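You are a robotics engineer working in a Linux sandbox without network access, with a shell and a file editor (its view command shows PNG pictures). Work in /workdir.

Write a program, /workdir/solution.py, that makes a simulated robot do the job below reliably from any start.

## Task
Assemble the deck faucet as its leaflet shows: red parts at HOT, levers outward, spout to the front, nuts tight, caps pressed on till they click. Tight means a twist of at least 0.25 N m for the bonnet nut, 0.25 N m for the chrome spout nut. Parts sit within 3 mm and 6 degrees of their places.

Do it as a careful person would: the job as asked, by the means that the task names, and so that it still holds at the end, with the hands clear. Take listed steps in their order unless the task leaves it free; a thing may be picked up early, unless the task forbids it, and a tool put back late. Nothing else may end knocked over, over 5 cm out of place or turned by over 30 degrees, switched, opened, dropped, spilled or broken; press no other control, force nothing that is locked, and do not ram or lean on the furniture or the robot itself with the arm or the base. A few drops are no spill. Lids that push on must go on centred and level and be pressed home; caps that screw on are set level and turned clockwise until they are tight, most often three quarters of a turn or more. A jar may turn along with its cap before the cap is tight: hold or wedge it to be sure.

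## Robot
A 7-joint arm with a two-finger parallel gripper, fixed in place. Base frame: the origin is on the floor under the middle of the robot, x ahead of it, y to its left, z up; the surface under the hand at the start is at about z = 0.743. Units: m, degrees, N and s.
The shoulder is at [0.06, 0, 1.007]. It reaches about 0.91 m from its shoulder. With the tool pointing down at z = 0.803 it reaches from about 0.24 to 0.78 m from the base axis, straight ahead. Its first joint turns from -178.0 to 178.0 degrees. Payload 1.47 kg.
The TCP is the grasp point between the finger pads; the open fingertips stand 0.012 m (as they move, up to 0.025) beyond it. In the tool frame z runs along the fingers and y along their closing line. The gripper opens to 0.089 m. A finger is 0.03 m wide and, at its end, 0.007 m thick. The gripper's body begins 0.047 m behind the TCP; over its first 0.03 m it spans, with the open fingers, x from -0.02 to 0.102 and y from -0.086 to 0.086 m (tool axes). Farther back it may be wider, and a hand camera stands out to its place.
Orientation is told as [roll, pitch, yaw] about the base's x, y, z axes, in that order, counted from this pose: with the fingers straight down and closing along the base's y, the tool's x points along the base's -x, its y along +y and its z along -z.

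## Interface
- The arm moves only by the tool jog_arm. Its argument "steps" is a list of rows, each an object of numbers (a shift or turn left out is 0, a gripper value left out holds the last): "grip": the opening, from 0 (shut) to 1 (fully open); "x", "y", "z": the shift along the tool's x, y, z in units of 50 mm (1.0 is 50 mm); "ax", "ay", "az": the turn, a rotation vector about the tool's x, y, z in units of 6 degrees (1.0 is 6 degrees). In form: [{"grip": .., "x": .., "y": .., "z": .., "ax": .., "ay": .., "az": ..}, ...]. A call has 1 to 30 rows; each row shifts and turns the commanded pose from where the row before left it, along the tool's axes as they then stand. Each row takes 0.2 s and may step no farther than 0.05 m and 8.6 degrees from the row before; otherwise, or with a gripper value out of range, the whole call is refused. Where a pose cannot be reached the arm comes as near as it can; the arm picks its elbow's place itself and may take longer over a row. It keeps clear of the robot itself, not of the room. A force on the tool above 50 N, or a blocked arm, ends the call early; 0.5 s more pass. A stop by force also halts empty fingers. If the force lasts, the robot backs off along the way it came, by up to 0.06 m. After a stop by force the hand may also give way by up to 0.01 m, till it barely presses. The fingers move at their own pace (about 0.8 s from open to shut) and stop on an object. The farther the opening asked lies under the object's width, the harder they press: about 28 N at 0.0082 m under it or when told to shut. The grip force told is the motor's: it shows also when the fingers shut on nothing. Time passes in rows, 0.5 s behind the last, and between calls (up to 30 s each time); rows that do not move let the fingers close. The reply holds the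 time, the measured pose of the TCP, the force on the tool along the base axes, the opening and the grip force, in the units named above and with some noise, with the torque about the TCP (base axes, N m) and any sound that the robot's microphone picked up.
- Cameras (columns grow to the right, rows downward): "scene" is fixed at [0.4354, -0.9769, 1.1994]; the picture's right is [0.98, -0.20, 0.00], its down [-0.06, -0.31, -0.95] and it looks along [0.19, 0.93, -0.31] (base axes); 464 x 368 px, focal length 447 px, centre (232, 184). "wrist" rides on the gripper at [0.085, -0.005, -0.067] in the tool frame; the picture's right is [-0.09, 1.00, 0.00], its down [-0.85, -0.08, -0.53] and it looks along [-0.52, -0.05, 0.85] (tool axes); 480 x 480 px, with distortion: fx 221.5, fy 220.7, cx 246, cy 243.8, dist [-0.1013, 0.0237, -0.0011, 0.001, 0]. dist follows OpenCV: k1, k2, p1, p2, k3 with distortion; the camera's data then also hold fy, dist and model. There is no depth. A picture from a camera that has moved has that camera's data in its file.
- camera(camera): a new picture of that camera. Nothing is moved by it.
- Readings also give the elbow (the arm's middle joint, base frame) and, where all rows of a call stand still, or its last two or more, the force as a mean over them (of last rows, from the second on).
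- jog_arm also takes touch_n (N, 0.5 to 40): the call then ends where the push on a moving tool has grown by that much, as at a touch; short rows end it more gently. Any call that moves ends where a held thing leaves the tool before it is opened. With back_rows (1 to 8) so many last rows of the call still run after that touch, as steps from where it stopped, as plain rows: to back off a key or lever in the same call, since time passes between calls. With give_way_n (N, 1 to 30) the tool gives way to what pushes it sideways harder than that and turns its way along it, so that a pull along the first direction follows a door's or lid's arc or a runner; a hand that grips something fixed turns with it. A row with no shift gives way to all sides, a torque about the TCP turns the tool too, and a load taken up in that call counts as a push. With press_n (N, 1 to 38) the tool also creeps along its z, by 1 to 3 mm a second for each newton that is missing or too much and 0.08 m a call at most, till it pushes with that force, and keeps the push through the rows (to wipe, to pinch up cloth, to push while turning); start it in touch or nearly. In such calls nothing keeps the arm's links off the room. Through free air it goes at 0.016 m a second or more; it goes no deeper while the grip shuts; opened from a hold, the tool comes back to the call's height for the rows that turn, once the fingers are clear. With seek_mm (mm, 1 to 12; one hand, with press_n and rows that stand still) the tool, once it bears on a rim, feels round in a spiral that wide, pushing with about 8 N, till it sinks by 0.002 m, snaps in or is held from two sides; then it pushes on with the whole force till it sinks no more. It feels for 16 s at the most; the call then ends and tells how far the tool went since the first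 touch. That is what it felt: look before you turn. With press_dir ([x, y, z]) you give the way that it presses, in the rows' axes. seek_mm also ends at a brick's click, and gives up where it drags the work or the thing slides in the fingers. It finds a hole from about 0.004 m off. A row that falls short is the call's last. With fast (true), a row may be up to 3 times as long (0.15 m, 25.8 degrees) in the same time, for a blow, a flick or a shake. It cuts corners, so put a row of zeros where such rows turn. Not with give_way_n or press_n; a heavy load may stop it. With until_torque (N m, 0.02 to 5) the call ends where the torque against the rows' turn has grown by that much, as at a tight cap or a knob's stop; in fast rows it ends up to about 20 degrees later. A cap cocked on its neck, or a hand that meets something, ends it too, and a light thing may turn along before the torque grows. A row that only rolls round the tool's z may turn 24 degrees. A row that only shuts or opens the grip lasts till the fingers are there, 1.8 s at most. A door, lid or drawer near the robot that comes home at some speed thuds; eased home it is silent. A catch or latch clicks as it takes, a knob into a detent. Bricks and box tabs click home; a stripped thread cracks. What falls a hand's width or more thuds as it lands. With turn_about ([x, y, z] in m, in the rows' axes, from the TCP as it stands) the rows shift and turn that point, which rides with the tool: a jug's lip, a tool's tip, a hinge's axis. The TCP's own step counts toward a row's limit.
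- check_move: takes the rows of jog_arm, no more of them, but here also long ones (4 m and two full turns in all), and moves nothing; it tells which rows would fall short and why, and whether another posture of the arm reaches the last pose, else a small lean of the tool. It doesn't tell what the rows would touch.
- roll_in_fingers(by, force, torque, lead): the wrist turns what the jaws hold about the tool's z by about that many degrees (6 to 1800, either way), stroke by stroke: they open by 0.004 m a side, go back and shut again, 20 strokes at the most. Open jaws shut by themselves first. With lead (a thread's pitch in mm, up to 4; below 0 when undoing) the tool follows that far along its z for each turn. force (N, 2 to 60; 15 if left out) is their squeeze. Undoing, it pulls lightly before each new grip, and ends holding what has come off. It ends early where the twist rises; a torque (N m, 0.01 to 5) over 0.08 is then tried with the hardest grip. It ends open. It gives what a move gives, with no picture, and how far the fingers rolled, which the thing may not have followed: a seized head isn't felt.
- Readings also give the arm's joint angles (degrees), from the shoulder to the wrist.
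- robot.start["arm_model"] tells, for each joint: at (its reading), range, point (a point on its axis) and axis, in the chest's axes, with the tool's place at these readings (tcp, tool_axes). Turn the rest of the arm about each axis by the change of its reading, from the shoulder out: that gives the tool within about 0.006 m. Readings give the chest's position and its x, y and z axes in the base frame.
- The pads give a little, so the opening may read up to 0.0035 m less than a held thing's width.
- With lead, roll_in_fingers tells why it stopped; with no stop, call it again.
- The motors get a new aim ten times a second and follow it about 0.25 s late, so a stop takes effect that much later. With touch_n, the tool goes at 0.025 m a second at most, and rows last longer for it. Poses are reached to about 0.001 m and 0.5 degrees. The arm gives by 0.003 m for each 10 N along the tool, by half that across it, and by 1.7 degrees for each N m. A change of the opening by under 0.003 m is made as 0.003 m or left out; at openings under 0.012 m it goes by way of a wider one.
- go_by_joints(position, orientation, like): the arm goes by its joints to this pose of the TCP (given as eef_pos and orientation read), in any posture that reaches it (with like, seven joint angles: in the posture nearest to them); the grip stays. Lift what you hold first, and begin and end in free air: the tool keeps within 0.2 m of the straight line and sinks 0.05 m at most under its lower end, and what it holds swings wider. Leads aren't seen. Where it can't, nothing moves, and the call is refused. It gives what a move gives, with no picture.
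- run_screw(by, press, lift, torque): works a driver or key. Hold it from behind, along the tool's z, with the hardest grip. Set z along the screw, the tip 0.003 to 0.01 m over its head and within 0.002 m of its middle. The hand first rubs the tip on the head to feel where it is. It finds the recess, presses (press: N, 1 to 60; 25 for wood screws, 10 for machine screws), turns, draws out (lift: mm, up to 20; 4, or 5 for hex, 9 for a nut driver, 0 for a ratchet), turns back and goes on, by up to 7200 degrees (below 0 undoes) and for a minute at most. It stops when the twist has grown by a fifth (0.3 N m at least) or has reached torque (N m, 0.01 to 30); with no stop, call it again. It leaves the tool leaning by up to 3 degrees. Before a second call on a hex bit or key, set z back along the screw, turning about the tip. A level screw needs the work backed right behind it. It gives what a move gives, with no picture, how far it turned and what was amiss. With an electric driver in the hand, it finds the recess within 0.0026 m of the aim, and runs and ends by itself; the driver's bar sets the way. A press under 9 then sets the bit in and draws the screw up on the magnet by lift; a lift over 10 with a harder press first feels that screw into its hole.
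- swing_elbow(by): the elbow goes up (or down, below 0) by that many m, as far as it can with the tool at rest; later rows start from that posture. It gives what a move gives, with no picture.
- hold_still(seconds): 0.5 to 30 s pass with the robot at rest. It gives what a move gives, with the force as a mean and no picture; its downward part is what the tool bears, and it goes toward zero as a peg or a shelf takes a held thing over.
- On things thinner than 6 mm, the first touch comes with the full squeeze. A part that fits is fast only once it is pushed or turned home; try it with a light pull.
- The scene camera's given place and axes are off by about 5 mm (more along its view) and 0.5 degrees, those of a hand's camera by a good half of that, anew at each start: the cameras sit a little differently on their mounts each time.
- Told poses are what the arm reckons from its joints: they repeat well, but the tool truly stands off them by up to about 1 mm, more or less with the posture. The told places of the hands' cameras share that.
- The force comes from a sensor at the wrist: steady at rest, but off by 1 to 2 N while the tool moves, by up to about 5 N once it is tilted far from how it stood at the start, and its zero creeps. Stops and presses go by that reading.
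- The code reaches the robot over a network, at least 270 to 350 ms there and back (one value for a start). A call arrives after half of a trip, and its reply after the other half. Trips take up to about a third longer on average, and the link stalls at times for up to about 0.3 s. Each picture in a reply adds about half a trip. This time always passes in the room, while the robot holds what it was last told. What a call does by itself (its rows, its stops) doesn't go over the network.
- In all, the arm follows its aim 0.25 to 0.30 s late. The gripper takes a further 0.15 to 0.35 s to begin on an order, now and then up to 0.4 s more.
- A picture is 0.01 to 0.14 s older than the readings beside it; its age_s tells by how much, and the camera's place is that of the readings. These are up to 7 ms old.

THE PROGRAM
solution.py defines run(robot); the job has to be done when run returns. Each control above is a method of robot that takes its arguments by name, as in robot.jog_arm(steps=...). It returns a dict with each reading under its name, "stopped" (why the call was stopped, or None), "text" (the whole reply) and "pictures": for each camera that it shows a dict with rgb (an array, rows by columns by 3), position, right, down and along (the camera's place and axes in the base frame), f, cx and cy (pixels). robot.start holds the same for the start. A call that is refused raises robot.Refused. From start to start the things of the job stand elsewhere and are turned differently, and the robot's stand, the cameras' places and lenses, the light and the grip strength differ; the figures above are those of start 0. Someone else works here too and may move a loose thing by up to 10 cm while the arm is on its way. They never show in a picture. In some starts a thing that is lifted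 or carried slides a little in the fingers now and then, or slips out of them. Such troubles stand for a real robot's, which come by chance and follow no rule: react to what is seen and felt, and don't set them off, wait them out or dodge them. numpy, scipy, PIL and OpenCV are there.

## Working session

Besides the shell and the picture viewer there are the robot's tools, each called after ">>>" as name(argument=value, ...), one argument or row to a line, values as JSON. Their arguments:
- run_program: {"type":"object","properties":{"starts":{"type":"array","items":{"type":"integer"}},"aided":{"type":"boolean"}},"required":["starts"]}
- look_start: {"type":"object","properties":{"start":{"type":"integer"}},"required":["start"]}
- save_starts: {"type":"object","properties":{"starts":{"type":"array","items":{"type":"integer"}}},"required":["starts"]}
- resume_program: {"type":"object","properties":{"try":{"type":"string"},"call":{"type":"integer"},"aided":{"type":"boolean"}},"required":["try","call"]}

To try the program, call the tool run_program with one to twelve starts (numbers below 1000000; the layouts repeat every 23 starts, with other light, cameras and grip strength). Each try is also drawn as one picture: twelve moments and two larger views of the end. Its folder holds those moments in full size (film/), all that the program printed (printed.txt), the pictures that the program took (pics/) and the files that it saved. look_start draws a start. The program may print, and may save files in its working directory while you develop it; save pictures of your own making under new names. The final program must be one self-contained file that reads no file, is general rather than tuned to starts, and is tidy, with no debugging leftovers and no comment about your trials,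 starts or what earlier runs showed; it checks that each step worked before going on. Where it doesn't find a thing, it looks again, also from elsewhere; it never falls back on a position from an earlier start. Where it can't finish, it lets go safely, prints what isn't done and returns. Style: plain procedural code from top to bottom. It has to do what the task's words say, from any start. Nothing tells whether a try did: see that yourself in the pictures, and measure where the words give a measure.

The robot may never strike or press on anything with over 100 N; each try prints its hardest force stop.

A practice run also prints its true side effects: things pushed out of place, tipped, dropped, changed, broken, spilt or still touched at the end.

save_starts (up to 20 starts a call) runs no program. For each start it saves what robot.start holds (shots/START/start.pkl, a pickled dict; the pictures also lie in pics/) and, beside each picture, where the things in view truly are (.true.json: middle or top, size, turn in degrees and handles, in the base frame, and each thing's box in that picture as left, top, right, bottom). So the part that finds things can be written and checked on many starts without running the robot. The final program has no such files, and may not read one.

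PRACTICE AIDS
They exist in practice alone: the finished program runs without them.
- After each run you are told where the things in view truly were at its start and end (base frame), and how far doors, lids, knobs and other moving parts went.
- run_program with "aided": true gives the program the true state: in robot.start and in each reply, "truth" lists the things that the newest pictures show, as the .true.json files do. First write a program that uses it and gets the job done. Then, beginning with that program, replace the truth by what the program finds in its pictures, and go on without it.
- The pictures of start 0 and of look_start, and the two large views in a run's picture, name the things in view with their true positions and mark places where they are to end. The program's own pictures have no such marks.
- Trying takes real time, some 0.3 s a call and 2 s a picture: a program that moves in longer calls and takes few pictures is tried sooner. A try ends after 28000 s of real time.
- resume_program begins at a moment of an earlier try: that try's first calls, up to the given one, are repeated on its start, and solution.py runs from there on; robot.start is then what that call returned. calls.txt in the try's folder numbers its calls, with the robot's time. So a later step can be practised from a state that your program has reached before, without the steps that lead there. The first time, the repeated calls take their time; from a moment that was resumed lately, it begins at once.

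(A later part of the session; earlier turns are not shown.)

```bash
cd /workdir; cat src/c_cam.py src/d_edge.py src/e_scene.py
```

```text
# ---------------------------------------------------------------- the hand camera

def blur(image, sigma):
    return cv2.GaussianBlur(np.float32(image), (0, 0), sigma)


def sample(image, pixels):
    flat = pixels.reshape(-1, pixels.shape[-2], 2).astype(np.float32)
    return cv2.remap(image, flat, None, cv2.INTER_LINEAR).reshape(pixels.shape[:-1] + image.shape[2:])


def peaks(score, least, gap):
    found = np.argwhere((score > least) & (score >= cv2.dilate(score, np.ones((gap, gap)))))
    return sorted(map(tuple, found), key=lambda cell: -score[cell])


def eye(view):
    return view.place + view.axes @ world.mount[:3]


def project(view, points):
    axes = view.axes @ cv2.Rodrigues(world.mount[3:])[0]
    x, y, z = np.moveaxis((points - eye(view)) @ axes, -1, 0)
    z = np.maximum(z, 0.3 * np.hypot(x, y) + 1e-6)
    x, y = x / z, y / z
    k1, k2, p1, p2, k3 = view.lens
    r2 = x * x + y * y
    gain = 1 + r2 * (k1 + r2 * (k2 + r2 * k3)) + 2 * p1 * y + 2 * p2 * x
    return np.stack([x * gain + p2 * r2, y * gain + p1 * r2], -1) * view.focal + view.centre


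def mask_out(view, mask, corners):
    cv2.fillConvexPoly(mask, cv2.convexHull(project(view, corners).astype(np.int32)), 0)


def look():
    """A view: brightness, redness and yellowness, plain (colours) and as logarithms (tones)."""
    picture = arm.robot.camera(camera="wrist")["pictures"]["wrist"]
    rgb = blur(picture["rgb"], 0.7)
    mix = np.float32([[1 / 3, 1 / 3, 1 / 3], [1, -1, 0], [0.5, 0.5, -1]]).T
    view = SimpleNamespace(
        tones=np.log(rgb + 12) @ mix, colours=rgb @ mix / np.median(rgb[:len(rgb) // 2]),
        place=np.array(picture["position"]),
        axes=Rotation.from_matrix(np.c_[picture["right"], picture["down"], picture["along"]]).as_matrix(),
        focal=np.array([picture["f"], picture.get("fy", picture["f"])]),
        centre=np.array([picture["cx"], picture["cy"]]), lens=picture.get("dist", np.zeros(5)),
        free=np.zeros(rgb.shape[:2], np.float32))
    view.free[5:int(project(view, arm.at - 0.015 * arm.axes[:, 2])[1]), 5:-5] = 1
    finger = np.array([(x, y, z) for x in (-16, 16) for y, z in ((-1, 1), (9, 1), (-1, -60), (35, -60))]) * MM
    finger += [0, arm.opening / 2, fingertip(arm.opening)]
    for side in (-1, 1):
        mask_out(view, view.free, arm.at + finger * [1, side, 1] @ arm.axes.T)
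    return view


def look_from(pose, opening=None):
    travel(within_reach(pose, 0.008), opening)
    return look()


def without(view, solids):
    """The view without what the solids hide."""
    free = view.free.copy()
    for placing, (x0, x1, y0, y1, rounding, z0, z1) in solids:
        spans = np.linspace((x0, y0, z0), (x1, y1, z1), 3 if rounding else 12)
        corners = np.stack(np.meshgrid(*spans.T), -1).reshape(-1, 1, 3) + rounding * heading(np.arange(0, 360, 30.0))
        corners = placed(corners.reshape(-1, 3), placing)
        corners = corners[(corners - view.place) @ view.axes[:, 2] > 0.01]
        if len(corners):
            mask_out(view, free, corners)
    return SimpleNamespace(**{**vars(view), "free": free})


def median_tones(views, points):
    return np.median(np.concatenate([
        sample(view.tones, project(view, points))[sample(view.free, project(view, points)) > 0.9]
        for view in views]), axis=0)


def wood_mask(view):
    tones = blur(view.tones, 1.5)
    level = cv2.medianBlur(np.uint8(tones[..., 0] * 40), 41) / 40
    wood = (np.linalg.norm(tones[..., 1:] - world.wood[1:], axis=-1) < 0.14) & (np.abs(tones[..., 0] - level) < 0.2)
    return np.float32(cv2.erode(np.uint8(wood * view.free), np.ones((9, 9))))


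def grain_mismatch(numbers, views, grains, points, seen):
    world.mount, world.table = numbers[:6], numbers[6]
    values = np.array([sample(grain, project(view, points + world.table * UP)) for view, grain in zip(views, grains)])
    return (values - (values * seen).sum(0) / seen.sum(0))[seen]


def calibrate(views, centre):
    """Find how the camera sits and how high the table is: then its grain is the same in all views."""
    world.wood = median_tones(views, grid(np.r_[centre[:2], world.table], 0.3, 0.01))
    masks = [wood_mask(view) for view in views]
    numbers = np.r_[world.mount, world.table]
    for sigma, step in ((4, 0.012), (2, 0.008), (1, 0.0056)):
        grains, seen = [], []
        points = grid(np.r_[centre[:2], world.table], 0.5, step)
        for view, mask in zip(views, masks):
            shade = (view.tones[..., 0] - 0.7 * view.tones[..., 2]) * mask
            fine, coarse = (blur(shade, width) / (blur(mask, width) + 1e-6) for width in (sigma, 3 * sigma))
            grains.append(fine - coarse)
            near = np.linalg.norm(points - view.place, axis=-1) < 0.65
            seen.append(near & (sample(blur(mask, sigma), project(view, points)) > 0.9))
        shared = np.sum(seen, axis=0) > 2
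        if shared.sum() < 300:
            raise Failed("too little of the table is in view")
        data = views, grains, points[shared] * [1, 1, 0], np.array(seen)[:, shared]
        nudges = 0.7 * MM * sigma * np.array([1, 1, 1, 2, 2, 2, 1])
        for _ in range(7):
            slopes = np.array([grain_mismatch(numbers + nudge, *data) - grain_mismatch(numbers - nudge, *data)
                               for nudge in np.diag(nudges)]) / 2
            misses = grain_mismatch(numbers, *data)
            heft = slopes / (1 + (misses / (3 * np.median(np.abs(misses)))) ** 2)
            numbers = numbers - 1.5 * nudges * np.linalg.solve(heft @ slopes.T, heft @ misses)


# ---------------------------------------------------------------- fitting outlines to pictures
# An outline is an array of edge points, each with its place and its direction.

def circle(radius, z, y=0.0):
    angles = np.arange(0, 360, 5.0 if radius > 9 else 10.0)
    return np.stack([radius * heading(angles) + [0, y, z], heading(angles + 90)], 1)


def line(start, end):
    span = np.subtract(end, start)
    length = np.linalg.norm(span)
    return np.array([[start + span * t, span / length] for t in np.linspace(0.15, 0.85, 6 + int(length / 4))])


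def polygon(corners):
    return np.concatenate([line(corners[k - 1], corners[k]) for k in range(len(corners))])


def rectangle(half_x, half_y, z, y=0.0):
    return polygon([(half_x * i, y + half_y * j, z) for i, j in ((1, 1), (-1, 1), (-1, -1), (1, -1))])


def nearest_edges(view, outline, placing, window):
    """For each point: its pixel, its normal, the way to the best edge near by and that edge's weight."""
    pixels = project(view, placed(outline[:, 0], placing))
    along = project(view, placed(outline[:, 0] + 0.1 * outline[:, 1], placing)) - pixels
    normals = along[:, ::-1] * [1, -1] / (np.linalg.norm(along, axis=1, keepdims=True) + 1e-12)
    ways = np.arange(-12, 12.1, 0.5)
    profile = sample(view.colours, pixels[:, None] + ways[:, None] * normals[:, None])
    slope = np.linalg.norm(profile[:, 4:] - profile[:, :-4], axis=-1)
    left, mid, right, ways = slope[:, :-2], slope[:, 1:-1], slope[:, 2:], ways[3:-3]
    merit = np.sqrt(mid) * (mid >= left) * (mid > right) * np.exp(-0.5 * (ways / window) ** 2)
    best = np.arange(len(pixels)), merit.argmax(1)
    bend = np.maximum(2 * mid - left - right, 1e-6)
    way = ways[best[1]] + np.clip(0.25 * (right - left) / bend, -0.25, 0.25)[best]
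    return pixels, normals, way, np.tanh(mid[best] / 0.1) ** 2


def fit_outline(views, outlines, placing, freedoms, windows=(3, 2, 1.5, 1, 1)):
    """Move the placing along its freedoms till the outlines, one for each view, lie on edges.

    Gives the placing and the share of the points that then lie on an edge.
    """
    change = np.zeros(len(freedoms))
    for window in windows:
        now = placing + change @ freedoms
        slopes, ways, weights = [], [], []
        for view, outline in zip(views, outlines):
            pixels, normals, way, weight = nearest_edges(view, outline, now, window)
            free = sample(view.free, pixels) > 0.99
            moved = [project(view, placed(outline[:, 0], now + 0.01 * freedom)) for freedom in freedoms]
            slopes.append(100 * ((moved - pixels) * normals).sum(-1).T[free])
            ways.append(way[free])
            weights.append(weight[free])
        slopes, ways, weights = map(np.concatenate, (slopes, ways, weights))
        step = np.zeros(len(freedoms))
        for _ in range(6):
            heft = slopes.T * weights / (1 + ((ways - slopes @ step) / (0.6 * window)) ** 2)
            step = np.linalg.solve(heft @ slopes + np.eye(len(step)), heft @ ways - change)
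        change += step
    on_edge = weights * np.exp(-0.5 * ((ways - slopes @ step) / 0.8) ** 2)
    return placing + change @ freedoms, on_edge.sum() / (len(on_edge) + 10)


# ---------------------------------------------------------------- the faucet and the leaflet

def top_view(views, points):
    """The tones at the points, mostly from the views that look straight down on them."""
    total, weights = 0, 1e-9
    for view in views:
        pixels, ray = project(view, points), view.place - points
        weight = (sample(view.free, pixels) > 0.99) * (ray[..., 2] / np.linalg.norm(ray, axis=-1)) ** 6
        total, weights = total + sample(view.tones, pixels) * weight[..., None], weights + weight[..., None]
    return np.float32(total / weights)


def spot_faucet(views):
    """Look for a red and a blue label on a grey plate between two brass sockets."""
    points = grid(polar(0, 0.25, world.table + DECK_HEIGHT + 0.018), 0.8, 0.003)
    tones = blur(top_view(views, points), 1)
    label = np.array([(x, y, 0) for x in (-7, 0, 7) for y in (41, 47, 57, 63)])
    socket = 11 * heading(np.arange(0, 360, 30.0)) + [0, SITES["HOT"], 0]
    plate = np.array([(x, y, 0) for x in (-19, 19) for y in (25, 40, 55, 70)]
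                     + [(x, y, 0) for x in (-6, 6) for y in (27, 77)])
    placings = np.array([(0, 0, 0, yaw, 0, 0, size)
                         for yaw in range(-180, 180, 3) for size in np.arange(0.85, 1.2, 0.05)])
    patterns = np.array([placed([label, -label, socket, -socket, plate, -plate], placing) for placing in placings])
    to_blue = patterns[:, 1].mean(1)
    best, found = 0.07, None
    for cell in peaks(blur(-tones[..., 2], 2), 0.04, 3)[:200]:
        seen = sample(tones, ((patterns - to_blue[:, None, None])[..., :2] / 0.003 + cell)[..., ::-1])
        means = seen.mean(2)
        signs = np.c_[means[:, 0, 1], -means[:, 1, 2], means[:, 2, 2], means[:, 3, 2]]
        scores = (signs.min(1) + signs.mean(1)) / 2 - np.linalg.norm(seen[:, 4:, :, 1:], axis=-1).mean((1, 2))
        k = scores.argmax()
        if scores[k] > best:
            best, found = scores[k], np.r_[(points[cell] - to_blue[k])[:2], world.table + DECK_HEIGHT, placings[k, 3:]]
    return found


def fit_faucet(views, placing):
    freedoms = np.diag([0.005, 0.005, 0.003, 3, 0, 0, 0.05])
    labels = [rectangle(10, 17, LABEL_TOP, y) for y in (-51.7, 51.7)]
    rims = [circle(radius, SOCKET_TOP, SITES[site]) for radius in (10.65, 15) for site in ("HOT", "COLD")]
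    placing, _ = fit_outline(views, [np.concatenate(labels)] * len(views), placing, freedoms, (4, 3, 2, 1))
    outline = np.concatenate(labels + rims + [circle(7.6, POST_TOP)])
    return fit_outline(views, [outline] * len(views), placing, freedoms, (1.5, 1, 1))


def find_leaflet(views):
    """It stands behind the faucet: grey inside its rim, with wood outside."""
    pairs = [((4, y, 7), (-14, y, 0)) for y in np.linspace(-190, 190, 9)]
    pairs += [((0.53 * z, side * 207, z), (0.53 * z, side * 227, z)) for side in (-1, 1) for z in range(10, 160, 20)]
    placings = np.array([np.r_[(world.faucet[:3] + [x, y, 0] @ frame(world.faucet[3]))[:2], world.table,
                               world.faucet[3] + turn, 0, 0, size]
                         for x in np.arange(0.09, 0.22, 0.01) for y in np.arange(-0.3, 0.3, 0.01)
                         for turn in (-5, -2.5, 0, 2.5, 5) for size in (0.9, 0.96, 1.02, 1.08)])
    points = np.array([placed(pairs, placing) for placing in placings]).reshape(len(placings), -1, 3)
    scores = 0
    for view in views:
        pixels = project(view, points)
        woody = np.clip(sample(view.tones, pixels)[..., 2] - world.wood[2], -0.16, -0.04)
        free = sample(view.free, pixels) > 0.99
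        scores = scores + ((woody[:, 1::2] - woody[:, ::2]) * (free[:, 1::2] & free[:, ::2])).sum(1)
    rim = polygon([(0, -217, 0), (0, 217, 0), (143, 217, 274), (143, -217, 274)])
    freedoms = np.diag([0.01, 0.01, 0, 3, 0, 0, 0.04])
    return fit_outline(views, [rim] * len(views), placings[scores.argmax()], freedoms, (5, 4, 3, 2, 1))[0]


def lookout(angle, distance=0.58, lean=12, turn=0):
    return make_pose(polar(angle, distance, world.table + 0.36), angle + turn, lean)


def survey():
    """Look over the table from high up till the faucet is found and all round it has been seen."""
    straighten(lookout(45, 0.45, 0))
    views, faucet = {}, None
    for angles in ((45, 22.5, 0, -22.5, -45), (-67.5, -34, -11, 11, 34, 67.5), (90, -90)):
        views.update({angle: look_from(lookout(angle)) for angle in angles})
        faucet = spot_faucet(list(views.values()))
        if faucet is not None:
            break
    else:
        raise Failed("the faucet was not found")
    middle = azimuth(faucet)
    for angle in np.arange(135, -136, -22.5):
        if abs(angle - middle) < 52 and angle not in views:
            views[angle] = look_from(lookout(angle))
    views = list(views.values())
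    for aside, turn, lean in ((-15, -90, 25), (-15, -120, 0), (0, 0, -5), (15, 120, 0), (15, 90, 25)):
        views.append(look_from(lookout(middle + aside, 0.48, lean, turn)))
    calibrate(views, polar(middle, 0.55, 0))
    faucet = spot_faucet(views)
    world.faucet, quality = (None, 0) if faucet is None else fit_faucet(views, faucet)
    if quality < 0.3:
        raise Failed("the faucet was not seen clearly")
    leaflet = find_leaflet(views)
    world.paper = median_tones(views, placed([(0.52 * z, y, z) for z in range(20, 200, 10)
                                              for y in range(-180, 181, 20)], leaflet))
    world.fixed = [(np.r_[world.faucet[:6], 1], STAND),
                   (world.faucet, (0, 0, -101, 101, 28, 0, 17)), (world.faucet, (0, 0, 0, 0, 11, 0, POST_TOP)),
                   (leaflet + [0, 0, 0, 0, -27.5, 0, 0], (0, 8, -222, 222, 0, 0, 320)),
                   (leaflet, (100, 205, -222, 222, 0, 0, 180))]
    world.fixed += [(world.faucet, (0, 0, y, y, 15, 0, SOCKET_TOP)) for y in (SITES["HOT"], SITES["COLD"])]
    return views


def camera_pose_over(point, yaw, lean=0.0):
    """The pose that puts the camera at this point."""
    return make_pose(point - tool_axes([0, 0, 0, yaw, lean]) @ arm.camera, yaw, lean)


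def measure_faucet():
    """Look from near with the hand turned both ways: what is left of the camera's error then shows twice over."""
    middle = azimuth(world.faucet)
    left, right = ([look_from(camera_pose_over(placed((0, y * side, POST_TOP + 130), world.faucet), middle + 90 * side))
                    for y in (SITES["HOT"], 0, SITES["COLD"])] for side in (1, -1))
    for _ in range(2):
        error = (fit_faucet(left, world.faucet)[0] - fit_faucet(right, world.faucet)[0])[:3] * [0.5, 0.5, 0]
        world.mount[:3] -= error @ left[0].axes
        world.faucet, sharpness = fit_faucet(left + right, world.faucet)
    if sharpness < 0.3:
        raise Failed("the faucet was not seen clearly from near")
```

```bash
cd /workdir; cat src/f_parts.py src/z_dev.py; cat dev/build.sh dev/res.py dev/lg.py dev/pics.py dev/ed.py
```

```text
# ---------------------------------------------------------------- how the parts look

def matter(part, points):
    """For points in the part's own frame: which are well inside it, and which are in it or its hollows."""
    section = np.zeros((260, 130), np.uint8)
    cv2.fillPoly(section, [np.int32(np.round(np.add(part.section, (0, 5)) * 4))], 1)
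    section = cv2.erode(section, np.ones((5, 5)))
    x, y, z = np.moveaxis(points, -1, 0)
    cells = np.int32(z * 4 + 20.5).clip(0, 259), np.int32(np.hypot(x, y) * 4 + 0.5).clip(0, 129)
    solid, hull = section[cells] > 0, np.maximum.accumulate(section[:, ::-1], axis=1)[:, ::-1][cells] > 0
    for x0, x1, half0, half1, z0, z1, rise, filled in part.bars:
        share, skin = (x - x0) / (x1 - x0), 0.5 if filled else -0.5
        depth = np.min([x - x0, x1 - x, half0 + share * (half1 - half0) - np.abs(y),
                        z - share * rise - z0, z1 + share * rise - z], axis=0)
        solid[depth > skin] = filled
    return solid, hull


def creases(part):
    edges = [circle(radius, z) for radius, z in part.section if radius]
    for x0, x1, half0, half1, z0, z1, rise, _ in part.bars:
        corners = np.array([(x0, -half0, 0), (x1, -half1, rise), (x1, half1, rise), (x0, half0, 0)])
        edges += [polygon(corners + z * UP) for z in (z0, z1)]
        edges += [line(corner + z0 * UP, corner + z1 * UP) for corner in corners]
    return np.concatenate(edges)


def extremes(part, placing):
    return placed(np.vstack([creases(part)[:, 0], part.height * UP]), placing)


def outline_of(part, placing, view):
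    """The creases and flanks of a part that it does not hide itself."""
    camera, edges = unplaced(eye(view), placing), [creases(part)]
    for (r0, z0), (r1, z1) in zip(part.section, part.section[1:]):
        if z1 - z0 > abs(r1 - r0) and r0 < np.hypot(*camera[:2]):
            spread = np.degrees(np.arccos(r0 / np.hypot(*camera[:2])))
            edges += [line(r0 * side + z0 * UP, r1 * side + z1 * UP)
                      for side in heading(bearing(camera) + np.array([-spread, spread]))]
    edges = np.concatenate(edges)
    rays = (camera - edges[:, :1]) / np.linalg.norm(camera)
    edges = edges[~matter(part, edges[:, :1] + rays * np.arange(1, 55, 0.7)[:, None])[0].any(1)]
    edges = edges[np.argsort(np.linalg.norm(edges[:, 0] - camera, axis=1))]
    return edges[np.unique(project(view, placed(edges[:, 0], placing)) // 3, axis=0, return_index=True)[1]]


def resting(part, tilt, roll):
    """The placing of a part that lies so at the table's origin. The spout lies on a stand."""
    placing = np.array([0, 0, 0, 0, tilt, roll, world.faucet[6]])
    return raised(placing, world.table - extremes(part, placing)[:, 2].min() + 0.012 * (part.kind == "spout"))


def render(part, placing, points, camera):
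    """How the part stands out from the table where the camera looks through the points."""
    heights = np.arange(extremes(part, placing)[:, 2].max() + 4 * MM, world.table, -MM)
    rays = (points - camera)[..., None, :]
    steps = unplaced(camera + rays * ((heights - camera[2]) / rays[..., 2])[..., None], placing)
    solid, hull = matter(part, steps)
    hits = np.take_along_axis(steps, solid.argmax(-1)[..., None, None], axis=2)[:, :, 0]
    colour = TONES.get(part.name.split()[0])
    tones = np.full(hits.shape, TONES.get(part.material, colour))
    if part.kind == "cartridge":
        tones[(hits[..., 2] > COLLAR[0]) & (hits[..., 2] < COLLAR[1])] = colour
    shown = solid.any(-1)
    if part.material == "chrome":   # its walls mirror the table
        shown &= ~matter(part, hits + 2.5 * frame(*placing[3:6])[:, 2])[0]
    tones = (tones + world.paper - world.wood) * shown[..., None]
    if part.kind != "spout":   # the deeper and narrower a hollow, the darker it is
        depths = (hull & (solid.cumsum(-1) == 0)).sum(-1)
        bore = np.sqrt((depths > 3).sum() / np.pi + 1) * apart(points[0, 0], points[0, 1]) / MM
        tones[..., 0] -= 0.55 * (depths / bore - 0.5).clip(0, 3)
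    return tones * TONE_WEIGHTS


def against_table(view):
    """The view with the table's tones taken off, and without the known things."""
    view = without(view, world.fixed + solids_of(world.loose))
    tones = view.tones - world.wood
    woody = np.exp(-(np.linalg.norm(tones[..., 1:], axis=-1) / 0.07) ** 2) * view.free
    tones = tones - blur(tones * woody[..., None], 25) / (blur(woody, 25)[..., None] + 0.003)
    view.tones = np.float32(np.dstack([tones * TONE_WEIGHTS, view.free]))
    return view


def sightings(views, centre, half, step, cameras, guesses):
    """Compare the table round a centre with parts that lie as guessed: name, tilt and roll."""
    found, pictures, rim = [], {}, round(0.1 / step)
    for name, tilt, roll in guesses:
        part = new_part(name)
        placing = resting(part, tilt, roll)
        corners = extremes(part, placing)
        level = 0.007 * round(min(corners[:, 2].max() - world.table, 0.04 if part.kind == "spout" else 0.028) / 0.007)
        points = grid(np.r_[centre[:2], world.table + level], half + rim * step, step)
        if level not in pictures:
            pictures[level] = top_view(views, points)
        reach = min(round((apart(corners, placing).max() + 0.012) / step), rim - 1)
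        patch = grid(points[0, 0] * UP, reach * step, step)
        pattern = np.mean([render(part, placing, patch, camera + world.table * UP) for camera in cameras], 0)
        turns = 2 * reach if roll % 180 or part.kind in ("lever", "spout") else 1
        window = slice(rim - reach, reach - rim)
        likeness, gain, yaws = compare(pictures[level][window, window], blur(pattern, 0.8), turns)
        for cell in peaks(likeness, 0.45, 7)[:60]:
            found.append(new_part(name, np.r_[points[rim:, rim:][cell][:2], placing[2], yaws[cell], placing[4:]]))
            found[-1].likeness, found[-1].gain = likeness[cell], gain[cell]
    return found


def compare(picture, pattern, turns):
    """For each cell: how like the pattern the picture is (1 at best), how much of it that explains, at which yaw."""
    support = np.float32(cv2.dilate(np.uint8(np.linalg.norm(pattern, axis=-1) > 0.04),
                                    cv2.getStructuringElement(cv2.MORPH_ELLIPSE, (7, 7))))
    tones, seen = picture[..., :3].copy(), 0.25 + 0.75 * picture[..., 3]
    power, best = (tones ** 2).sum(-1), np.zeros((3, 1, 1), np.float32)
    for yaw in np.arange(turns) * 360 / turns:
        turn = cv2.getRotationMatrix2D((len(pattern) // 2,) * 2, yaw, 1)
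        turned, area = (cv2.warpAffine(image, turn, support.shape) for image in (pattern, support))
        shared, there, own = (cv2.matchTemplate(image, weights, cv2.TM_CCORR)
                              for image, weights in ((tones, turned), (power, area), (seen, (turned ** 2).sum(-1))))
        likeness = 2 * shared / (there + own)
        best = np.where(likeness > best[0], [likeness, 2 * shared - own, np.full_like(own, yaw)], best)
    return best


# ---------------------------------------------------------------- finding the parts

def missing():
    names = [name for name, _, _ in STEPS[world.done:]]
    return [name for name in dict.fromkeys(names)
            if sum(part.name == name for part in world.loose) < names.count(name)]


def forget(part):
    world.loose = [other for other in world.loose if other is not part]


def postures(names):
    return [(name, *posture) for name in dict.fromkeys(names)
            for posture in [(0, 0)] + TOPPLED.get(new_part(name).kind, []) * (name in world.upset)]


def middle_of(part):
    return placed((part.grip[0] / 2, 0, part.height / 2), part.placing)


def look_down_on(part):
    """A view from straight above, from as low as there is room, with the hand turned as it would take the part."""
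    yaw, lean, _ = plan_grasp(part, PLAIN_GRASP, solids_but(part), 0.004) or (azimuth(part.placing), 15, 0)
    for height in np.arange(0.16, 0.42, 0.02):
        pose = within_reach(camera_pose_over(middle_of(part) + height * UP, yaw, lean))
        if pose[2] > world.table + 0.1 and clearances([pose], opening_for(part), solids_but())[0] > 0.012:
            break
    return look_from(pose, opening_for(part))


def fit_part(part, views, freedoms, windows):
    outlines = [outline_of(part, part.placing, view) for view in views]
    placing, sharpness = fit_outline(views, outlines, part.placing, np.diag(freedoms), windows)
    return placing, sharpness, (sharpness - 0.25) * sum(map(len, outlines))


def inspect(guess):
    """Look at a part, or at what may be one, from near. What truly lies there takes its place in the list."""
    view = without(look_down_on(guess), world.fixed)
    forget(guess)
    centre = np.r_[guess.placing[:2], world.table]
    found = sightings([against_table(view)], centre, 0.024, 0.002,
                      [eye(view) - centre], postures(name for name, _, _ in STEPS[world.done:]))
    for part in found:
        part.view = view
        part.placing, part.sharpness, part.evidence = fit_part(part, [view], (0.003, 0.003, 0, 5, 0, 0, 0),
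                                                               (4, 3, 2, 1.5, 1))
        part.merit = part.likeness + 0.5 * part.sharpness + 0.5 * part.gain / max(abs(other.gain) for other in found)
    best = max(found, key=lambda part: part.merit, default=None)
    DEBUG(guess, found)
    if best is None or best.sharpness < 0.22 or best.likeness + best.sharpness < 1.05:
        return None
    if best.kind != "lever":
        best = max((part for part in found if part.name == best.name and part.likeness > best.likeness - 0.06),
                   key=lambda part: part.evidence)
    if best.kind == "cartridge" and not best.toppled:   # find how its square stem is turned
        best.placing = max((fit_part(new_part(best.name, best.placing + [0, 0, 0, turn, 0, 0, 0]), [view],
                                     (0.001, 0.001, 0, 10, 0, 0, 0), (2, 1.5, 1, 1)) for turn in range(0, 90, 15)),
                           key=lambda result: result[1])[0]
    if best.name not in missing():   # it has been moved here
        forget(min((part for part in world.loose if part.name == best.name),
                   key=lambda part: apart(part.placing, best.placing)))
    world.loose.append(best)
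    return best


def map_table(views):
    points = grid(np.r_[world.faucet[:2], world.table], 0.8, 0.004)
    tones = top_view([against_table(view) for view in views], points)
    world.clutter, world.clutter_corner = np.float32(np.linalg.norm(tones[..., 1:3], axis=-1) > 0.13), points[0, 0]


def clutter_at(points):
    """The share of what lies round the points that is neither table top nor a known thing."""
    return sample(blur(world.clutter, 8), (np.array(points)[:, :3] - world.clutter_corner)[:, 1::-1] / 0.004)


def search(views):
    """Inspect what looks like a missing part in these views, the likeliest first."""
    cameras = [0.42 * UP] + [0.42 * UP + 0.17 * heading(angle) for angle in range(0, 360, 90)]
    guesses = sightings([against_table(view) for view in views],
                        world.faucet, 0.6, 0.0025, cameras, postures(missing()))
    for guess, clutter in zip(guesses, clutter_at([guess.placing for guess in guesses] + [world.faucet])):
        guess.likeness -= max(clutter - 0.25, 0)
    in_vain = []
    for guess in sorted(guesses, key=lambda guess: -guess.likeness):
        known = room_over(middle_of(guess), solids_of(world.loose + in_vain)) < 0.006
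        if guess.name in missing() and not known and apart(guess.placing, arm.shoulder) < 0.9:
            if guess.likeness < 0.5 or len(in_vain) > 10:
                break
            if inspect(guess) is None:
                in_vain.append(guess)


def find_missing():
    """Look over the table again, from other places each time, till all parts are known."""
    for shift, lean in ((0, 12), (10, 25), (-7, 0)):
        if not missing():
            return
        angles = azimuth(world.faucet) + shift + np.arange(-44, 45, 22)
        search([look_from(lookout(angle, 0.58, lean), FULL_OPENING) for angle in angles]
               + [look_from(lookout(angle, 0.4, 0)) for angle in angles[::-2]])
        world.upset.update(missing())
    if missing():
        raise Stuck(f"the {missing()[0]} was not found")


def confirm(part):
    """With the hand over the part, see that it is still there and how high it lies."""
    view = without(look(), world.fixed)
    if sample(view.free, project(view, extremes(part, part.placing))).mean() < 0.4:
        return
    if fit_part(part, [view], (0.001, 0.001, 0.002, 2, 0, 0, 0), (4, 3, 2, 1))[1] < 0.18:
        raise Failed(f"the {part.name} is no longer where it was")
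    part.placing = fit_part(part, [part.view, view], (0.002, 0.002, 0.003 * (part.kind == "spout"), 3, 0, 0, 0),
                            (3, 2, 1.5, 1))[0]


import pickle,sys,time,traceback
np.set_printoptions(precision=4,suppress=True,linewidth=200)
KN={'rubber valve seat':'seat','red valve cartridge':'red cartridge','blue valve cartridge':'blue cartridge','bonnet nut':'bonnet nut','chrome valve cover':'cover','faucet lever':'lever','red index button':'red button','blue index button':'blue button','white bearing ring':'ring','swing spout':'spout','chrome spout nut':'spout nut','black dome cap':'cap'}
def tplacing(t):
    k=KN[t['name']]; c=np.r_[t['centre'][:2],t['centre'][2]-t['size'][2]/2]; y=t['yaw']
    if abs(c[2]-world.table)<0.0025: c[2]=world.table
    if k=='lever': c=c-sized(26.2)*heading(y)
    if k=='spout': y=y-90; c=c-sized(65.3)*heading(y)
    return np.r_[c,y,0,0,world.faucet[6]]
class H:
    shots=[]; calls=[]; alltruth=[]; truth=[]; n=0; part=None
    def __init__(s,r): s.r=r; s.start=r.start; s.Refused=r.Refused; H.log=open('log.txt','w')
    def __getattr__(s,name):
        def call(quiet=False,**kw):
            st=[]; f=sys._getframe(1); part=None
            while f and f.f_code.co_name not in ('run','_run'):
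                st.append(f.f_code.co_name); part=part or f.f_locals.get('part') if f.f_code.co_name[0]!='<' else part; f=f.f_back
            st='/'.join(n for n in st[::-1] if n not in ('jog','look','persist') and n[0]!='<')
            r=getattr(s.r,name)(**kw); H.n+=1; H.truth=r.get('truth') or []
            pn=part and part.placing is not None and (part.name,part.placing.copy())
            if name=='camera':
                H.alltruth+=H.truth
                if not quiet:
                    H.shots.append(dict(n=H.n,tag=st,pic=r['pictures'][kw['camera']],p=arm.at,R=arm.axes,opening=arm.opening,pose=arm.pose.copy(),truth=H.truth,part=pn,hold=arm.hold.copy() if arm.held else None))
                    print(H.n,st,'picture',len(H.shots)-1,file=H.log,flush=True)
                return r
            ex=[l for l in r['text'].split('\n') if l.split(':')[0] not in ('clock','eef_pos','orientation','contact_force','torque','opening','grip_force','joint angles','elbow','chest position','chest axes',"joints allow a turn about the tool's z of",'mean force','stops so far')]
            ex=' | '.join(e.split('; the commanded')[0].replace('the force on the tool changed by as much as was asked','touch') for e in ex)
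            T=[t for t in H.truth if part and KN.get(t['name'])==part.name]; t=T and min(T,key=lambda t:np.linalg.norm(np.subtract(t['centre'],r['eef_pos'])))
            H.calls.append(dict(n=H.n,tag=st,name=name,kw={k:v for k,v in kw.items() if k!='steps'},r={k:v for k,v in r.items() if k not in('pictures','text')},ex=ex,part=pn,goal=getattr(arm,'pose',None)))
            print(H.n,r['clock'],st,pn and pn[0],r['eef_pos'],r['orientation'],'F',r['contact_force'],'Tz',r['torque'][2],'o',r['opening'],ex,('TRUE %s %s tilt %s'%(t['centre'],t['yaw'],t['tilt'])) if t else '',file=H.log,flush=True)
            return r
        return call
def DEBUG(guess,found):
    print('  guess',guess.name,'%.2f'%getattr(guess,'likeness',0),guess.placing[:2].round(3),'->',' | '.join('%s r%d m%.2f l%.2f q%.2f e%d %s'%(p.name,p.placing[5],p.merit,p.likeness,p.sharpness,p.evidence,((p.placing-guess.placing)[:2]*1000).round()) for p in sorted(found,key=lambda p:-p.merit)[:2]),file=H.log,flush=True)
def DEBUG2(*a): print('  dbg',*a,file=H.log,flush=True)
_fp=fit_part
def fit_part(part,views,fr,w):
    r=_fp(part,views,fr,w)
    if (fr[2] or len(views)>1) and hasattr(H,'log'): print('  confirm',part.name,len(views),'q%.2f'%r[1],((r[0]-part.placing)[:3]*1000).round(1),file=H.log,flush=True)
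    return r
_print=print
def print(*a,**k):
    if 'file' not in k and hasattr(H,'log'): _print('  !!',*a,file=H.log,flush=True); a=(H.n,str(a[0]).replace('Trying again: ','')[:70])+tuple(str(x)[:30] for x in a[1:])
    _print(*a,**k)
_run=run
def run(robot):
    try: _run(H(robot))
    finally: pickle.dump(dict(shots=H.shots,calls=H.calls,world={k:v for k,v in vars(world).items()},arm=dict(shoulder=arm.shoulder,camera=arm.camera)),open('shots.pkl','wb'))
#!/bin/bash
# usage: build.sh aided|dev|final
cd /workdir/src
case $1 in
aided) cat a_head.py b_move.py c_cam.py d_edge.py e_scene.py f_aided.py g_work.py z_dev.py > ../solution.py;;
dev) cat a_head.py b_move.py c_cam.py d_edge.py e_scene.py f_parts.py g_work.py z_dev.py > ../solution.py;;
final) cat a_head.py b_move.py c_cam.py d_edge.py e_scene.py f_parts.py g_work.py > ../solution.py;;
esac
"""res.py run...: summary of the runs"""
import sys,re; sys.path.insert(0,'/workdir/dev')
from data import *
S={}
for run in map(int,sys.argv[1:]):
  for s in starts(run):
    L=open(f'/workdir/runs/{run:03d}_start{s}/log.txt').read(); out=[]
    for n,r,v in re.findall(r'dbg (.*?) (\{.*\}|-?\d+) short (\S+)',L):
        if r=='{}': out.append(n.split()[0][:3]+n.split()[-1][:2]*(' ' in n)+' '+v)
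        else: out[-1]+=('k' if n=='key' else 's' if 'seek' in r else 'p')+v
    print(run,s,', '.join(out))
"""usage: lg.py run start from to [regex]: compact log in the faucet's frame (mm)"""
import sys,re; sys.path.insert(0,'/workdir/dev')
from data import *
run,start,a,b=map(int,sys.argv[1:5]); D=shots(run,start); F=D['world']['faucet']; R=np.array([uu(F[3]),uu(F[3]+90),[0,0,1]])
L={int(l.split()[0]):l for l in open(f'/workdir/runs/{run:03d}_start{start}/log.txt') if l[0].isdigit()}
f=lambda v,n=1:','.join('%.*f'%(n,x) for x in v)
print('faucet',F)
C={c['n']:c for c in D['calls']}
for n in range(a,b+1):
    if n not in L or (len(sys.argv)>5 and not re.search(sys.argv[5],L[n])): continue
    if n not in C: print(n,'/'.join(L[n].strip().split(' ',1)[1].split('/')[-2:])); continue
    c=C[n]; r=c['r']; m=re.search(r'TRUE (\[.*\]) (\S+) tilt (\S+)',L[n])
    t=' T %s y%.0f t%s'%(f(R@(eval(m[1])-F[:3])*1000),float(m[2])-F[3],m[3]) if m else ''
    print(n,'/'.join(c['tag'].split('/')[-2:]),f(R@(r['eef_pos']-F[:3])*1000),'y%.0f'%((r['orientation'][2]-F[3])%360-180),'F',f(R@r['contact_force'],0),'Tz%.2f'%r['torque'][2],'o%.1f'%(r['opening']*1000),c['ex'].replace('the tool went since the first touch','went').replace('stopped in row','row')[:90]+t)
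"""pics.py run:start:call ... : the pictures at these calls, with the part's outline"""
exec(open('dev/off.py').read()); exec(open('dev/closeset.py').read())
ims=[]; K=float(sys.argv[1])
for a in sys.argv[2:]:
    run,s,n=map(int,a.split(':')); D=shots(run,s); vars(world).update(D['world']); k=[k for k in D['shots'] if k['n']<=n][-1]; v=view_of(k)
    if K<=1 or not k['part']: ims.append(label(cv2.resize(v.rgb,(390,390)),a)); continue
    p=new_part(*k['part']); im,off=crop(v,middle_of(p),int(195/K),K); ims.append(label(draw(v,outline_of(p,p.placing,v),p.placing,im,K,off),a))
save(ims,min(4,len(ims)))
def sub(f,a,b,n=1):
    f='/workdir/src/'+f+'.py'; s=open(f).read(); assert s.count(a)==n,(f,a,s.count(a)); open(f,'w').write(s.replace(a,b))
def func(f,name,new):
    """replace a whole top-level function"""
    import re
    f='/workdir/src/'+f+'.py'; s=open(f).read(); m=re.search(r'^def '+name+r'\(.*?(?=\n\n\n|\n\Z)',s,re.S|re.M); assert m,name
    s=s[:m.start()]+new.strip('\n')+s[m.end():] if new.strip() else s[:m.start()-3]+s[m.end():]
    open(f,'w').write(s)
```

```bash
cd /workdir; python3 dev/res.py 23; for s in 3 22 5 6; do echo == $s; grep -n '!!' runs/023_start$s/log.txt; grep -c . runs/023_start$s/log.txt;  grep -E 'snap|click' runs/023_start$s/log.txt | cut -c1-60,150-300; done
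```

```text
23 3 sea -0.3, sea 0.1, redca 11.6p6.4k6.4k0.9, bluca 11.9p6.3k6.3k1.4, bonnu 0.2, bonnu 0.4, cov -0.3, cov -0.4, lev 0.1, lev 0.0, redbu 4.3p-1.8
23 5 sea 0.8, sea 0.1, redca 12.2p9.7s7.5k7.6k2.1, bluca 11.5p6.9k6.9k0.9, bonnu 0.6, bonnu 0.6, cov 0.1, cov -0.1, lev 13.3p12.4s-0.4, lev 0.4, redbu 0.4, blubu 0.7, rin -1.3, spo 2.7, rin 0.8, sponu -2.5, cap 1.0
23 6 sea 0.8, sea 6.9p-0.1, redca 12.2p1.0k1.0, bluca 9.1p0.8k0.8, bonnu 0.5, bonnu 0.6, cov 0.0, cov 0.4, lev 0.4, lev 13.3p0.6, redbu 0.6, blubu 0.4, rin -1.1, spo -0.8, rin 0.9, sponu -0.2, cap 0.9
23 22 sea 6.7p6.6s-0.0, sea -0.2, redca 11.2p4.3k4.1, redca 4.2, bluca 9.4p0.5k0.5, bonnu 2.4, bonnu 2.2, cov -0.3, cov 3.9, lev 12.8p0.0, lev 3.0, redbu 0.4, blubu 4.4p-1.5
== 3
463:  !! Stopped: the red button did not click. Not done: red button at HOT, blue button at COLD, ring at the post, spout at the post, ring at the post, spout nut at the post, cap at the post
465
353 884.9 fit/set_on/lower_onto red button [0.6483, -0.0615,-0.061, 0.876] -78.0 tilt 2
  !! Stopped: the red button did not click. Not done: red buspout nut at the post, cap at the post
== 22
144:  !! Trying again: the cover slipped out of the fingers.
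265:  !! Trying again: the red cartridge slipped out of the fingers.
565:  !! Stopped: the blue button did not click. Not done: blue button at COLD, ring at the post, spout at the post, ring at the post, spout nut at the post, cap at the post
567
427 1003.7 fit/press_home/press red button [0.6585, -0.048, 047, 0.868] -27.0 tilt 1
442 1033.9 fit/set_on/lower_onto/feel_towards blue button [0p | stopped in row 3: touch TRUE [0.64, -0.246, 0.868] -116.0 tilt 3
  !! Stopped: the blue button did not click. Not done: blue ost, cap at the post
== 5
185:  !! Trying again: the lever is no longer where it was.
190:  !! Trying again: the lever is not where it was.
258:  !! Trying again: the seat slipped out of the fingers.
699
430 1052.0 fit/press_home/press red button [0.6618, -0.0795,081, 0.873] -34.0 tilt 1
450 1093.4 fit/press_home/press blue button [0.6354, -0.2805.283, 0.873] -158.0 tilt 1
568 1378.2 fit/press_home/press cap [0.6487, -0.18, 0.9273] 5] -102.0 tilt 0
== 6
560
330 776.0 fit/press_home/press red button [0.6433, 0.1736, 072, 0.866] -62.0 tilt 1
350 817.2 fit/press_home/press blue button [0.688, -0.0262, 027, 0.866] -136.0 tilt 1
455 1063.7 fit/press_home/press cap [0.6652, 0.0735, 0.9214]9] -100.0 tilt 0
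```

```bash
cd /workdir; python3 dev/lg.py 23 22 200 250 | cut -c1-200; python3 dev/lg.py 23 3 350 358 | cut -c1-220
```

```text
faucet [ 0.6496 -0.1474  0.7967 -5.6358  0.      0.      0.9908]
200 close_on/set_grip -192.3,-165.2,-26.1 y-30 F 0,0,-0 Tz-0.03 o19.1  T -192.4,-164.3,-51.7 y-58 t0
201 take/move -192.4,-165.1,-7.4 y-30 F 0,0,0 Tz-0.03 o19.1  T -192.4,-164.3,-33.7 y-58 t0
202 set_on/travel 0.4,-99.9,78.6 y-0 F -0,-0,0 Tz-0.03 o19.1  T 0.2,-99.1,52.3 y-28 t0
203 set_on/move 0.3,-100.3,73.2 y-0 F -0,0,0 Tz-0.03 o19.1  T 0.2,-99.1,47.3 y-28 t0
204 lower_onto/feel_towards -0.1,-100.5,58.5 y-0 F 0,-0,0 Tz-0.03 o19.1  T 0.2,-99.1,32.3 y-28 t0
205 let_go/set_grip -0.1,-100.5,58.7 y-0 F -0,-0,0 Tz-0.03 o32.0  T 0.2,-99.1,11.3 y-32 t0
206 let_go/move 0.8,-100.7,81.9 y-0 F 0,-0,0 Tz-0.03 o32.0  T 0.2,-99.1,11.3 y-32 t0
207 look_from/travel -251.7,-232.2,60.1 y-26 F 0,-0,0 Tz-0.03 o28.8  T -173.4,-275.0,-33.7 y-116 t0
208 look_down_on/look_from picture 60
209 take/travel -174.5,-275.1,29.6 y-29 F 0,-0,0 Tz-0.03 o28.8  T -173.4,-275.0,-33.7 y-116 t0
210 take/confirm picture 61
211 take/move -175.2,-276.2,21.9 y-29 F 0,-0,0 Tz-0.02 o28.8  T -173.4,-275.0,-33.7 y-116 t0
212 take/feel_towards -174.7,-275.7,-2.5 y-28 F -0,-0,0 Tz-0.02 o28.8  T -173.4,-275.0,-33.7 y-116 t0
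213 close_on/set_grip -174.6,-275.7,-2.4 y-28 F -0,-0,0 Tz-0.03 o9.4  T -173.4,-275.0,-33.7 y-116 t0
214 take/move -175.6,-276.1,30.1 y-28 F -0,-0,-0 Tz-0.03 o8.6  T -175.4,-275.2,-0.7 y-117 t0
215 set_on/travel -123.3,-219.1,41.9 y-23 F 0,-0,-0 Tz-0.03 o0.0 row 6: the held thing left the tool T -155.2,-256.1,-33.7 y-115 t0
216 back_off -123.2,-219.1,42.0 y-23 F -0,-0,0 Tz-0.03 o0.0 
217 look_from/travel -247.5,-371.0,299.8 y-52 F -0,0,0 Tz-0.03 o88.9 
218 find_missing/look_from picture 62
219 look_from/travel -101.4,-204.4,299.2 y-31 F 0,-0,0 Tz-0.03 o88.9 
220 find_missing/look_from picture 63
221 look_from/travel -27.7,4.6,299.1 y-8 F 0,-0,0 Tz-0.02 o88.9 
222 find_missing/look_from picture 64
223 look_from/travel -38.6,225.4,299.5 y13 F 0,-0,0 Tz-0.02 o88.9 
224 find_missing/look_from picture 65
225 look_from/travel -131.0,426.6,299.0 y36 F -0,-0,-0 Tz-0.03 o88.9 
226 find_missing/look_from picture 66
227 look_from/travel -276.1,321.3,300.1 y36 F 0,-0,-0 Tz-0.03 o88.9 
228 find_missing/look_from picture 67
229 look_from/travel -204.4,30.2,299.0 y-8 F -0,0,0 Tz-0.03 o88.9 
230 find_missing/look_from picture 68
231 look_from/travel -355.4,-228.3,299.7 y-52 F 0,-0,0 Tz-0.03 o88.9 
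232 find_missing/look_from picture 69
233 look_from/travel -244.8,-260.2,58.9 y5 F -0,-0,0 Tz-0.03 o28.8  T -155.2,-256.1,-33.7 y-115 t0
234 look_down_on/look_from picture 70
235 look_from/travel -230.7,-208.2,59.5 y-31 F 0,-0,0 Tz-0.02 o28.8  T -155.2,-256.1,-33.7 y-115 t0
236 look_down_on/look_from picture 71
237 take/travel -156.7,-257.3,29.3 y-23 F 0,-0,0 Tz-0.03 o28.8  T -155.2,-256.1,-33.7 y-115 t0
238 take/confirm picture 72
239 take/move -157.1,-256.5,21.6 y-23 F -0,-0,0 Tz-0.02 o28.8  T -155.2,-256.1,-33.7 y-115 t0
240 take/feel_towards -156.9,-257.0,-2.4 y-23 F 0,-0,0 Tz-0.02 o28.8  T -155.2,-256.1,-33.7 y-115 t0
241 close_on/set_grip -156.9,-257.0,-2.4 y-23 F -0,-0,0 Tz-0.02 o9.4  T -156.2,-256.2,-33.7 y-111 t0
242 take/move -157.1,-256.7,29.6 y-23 F -0,-0,-1 Tz-0.03 o9.4  T -156.2,-256.2,-0.7 y-111 t0
243 set_on/travel 0.1,100.1,100.5 y-0 F 0,-0,-0 Tz-0.03 o9.4  T 0.5,100.9,69.3 y-88 t0
244 set_on/move 0.7,100.2,96.6 y-0 F 0,0,-0 Tz-0.03 o8.6  T 0.5,100.9,66.3 y-88 t0
245 lower_onto/feel_towards 0.5,100.1,88.3 y-0 F -1,0,0 Tz-0.03 o8.6 row 7: touch T 0.5,100.9,57.3 y-88 t0
246 set_on/lower_onto 0.7,100.3,84.1 y-0 F -3,-0,6 Tz-0.03 o8.6  T 0.5,100.9,53.3 y-89 t0
247 lower_onto/feel_towards 0.7,100.4,81.4 y-0 F -0,0,1 Tz-0.03 o8.6 row 4: touch T 0.5,100.9,50.3 y-89 t1
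248 key_in/turn_hand 0.7,100.4,81.4 y-0 F -0,0,0 Tz-0.03 o8.6  T 0.5,100.9,50.3 y-89 t1
249 set_on/key_in 0.8,100.5,81.2 y-0 F -4,-0,8 Tz-0.05 o8.6  T 0.5,100.9,50.3 y-89 t1
250 set_on/key_in 0.7,100.4,81.2 y-0 F 1,-0,-2 Tz-0.03 o8.6  T 0.5,100.9,50.3 y-89 t1
faucet [ 0.6323 -0.1682  0.7996 -8.4627  0.      0.      1.0678]
350 set_on/travel -0.6,107.4,117.9 y0 F -1,-0,-1 Tz0.02 o22.8  T -0.2,108.4,96.4 y-70 t1
351 set_on/move -0.1,107.5,113.5 y0 F -0,-0,-0 Tz0.01 o22.8  T -0.2,108.4,92.4 y-70 t1
352 lower_onto/feel_towards 0.2,107.6,103.8 y0 F -1,0,-1 Tz0.02 o22.8 row 7: touch T -0.2,108.4,82.4 y-70 t0
353 set_on/lower_onto 0.2,107.9,97.7 y0 F -5,-0,6 Tz0.02 o22.8 heard: snap T -0.2,108.4,76.4 y-70 t2
354 lower_onto/feel_towards 0.1,107.9,97.7 y0 F -5,-0,8 Tz0.03 o22.8  T -0.2,108.4,76.4 y-70 t2
355 let_go/set_grip 0.1,107.9,97.7 y0 F -0,0,-0 Tz0.02 o35.6  T -0.2,108.4,76.4 y-70 t0
356 let_go/move -0.1,107.2,117.8 y0 F -1,-0,-1 Tz0.01 o35.6  T -0.2,108.4,76.4 y-70 t0
357 press_home/set_grip -0.1,107.2,117.7 y0 F -1,-0,-1 Tz0.01 o0.0  T -0.2,108.4,76.4 y-70 t0
358 press_home/move 0.5,108.6,113.6 y0 F -1,0,-0 Tz0.02 o0.0  T -0.2,108.4,76.4 y-70 t0
```

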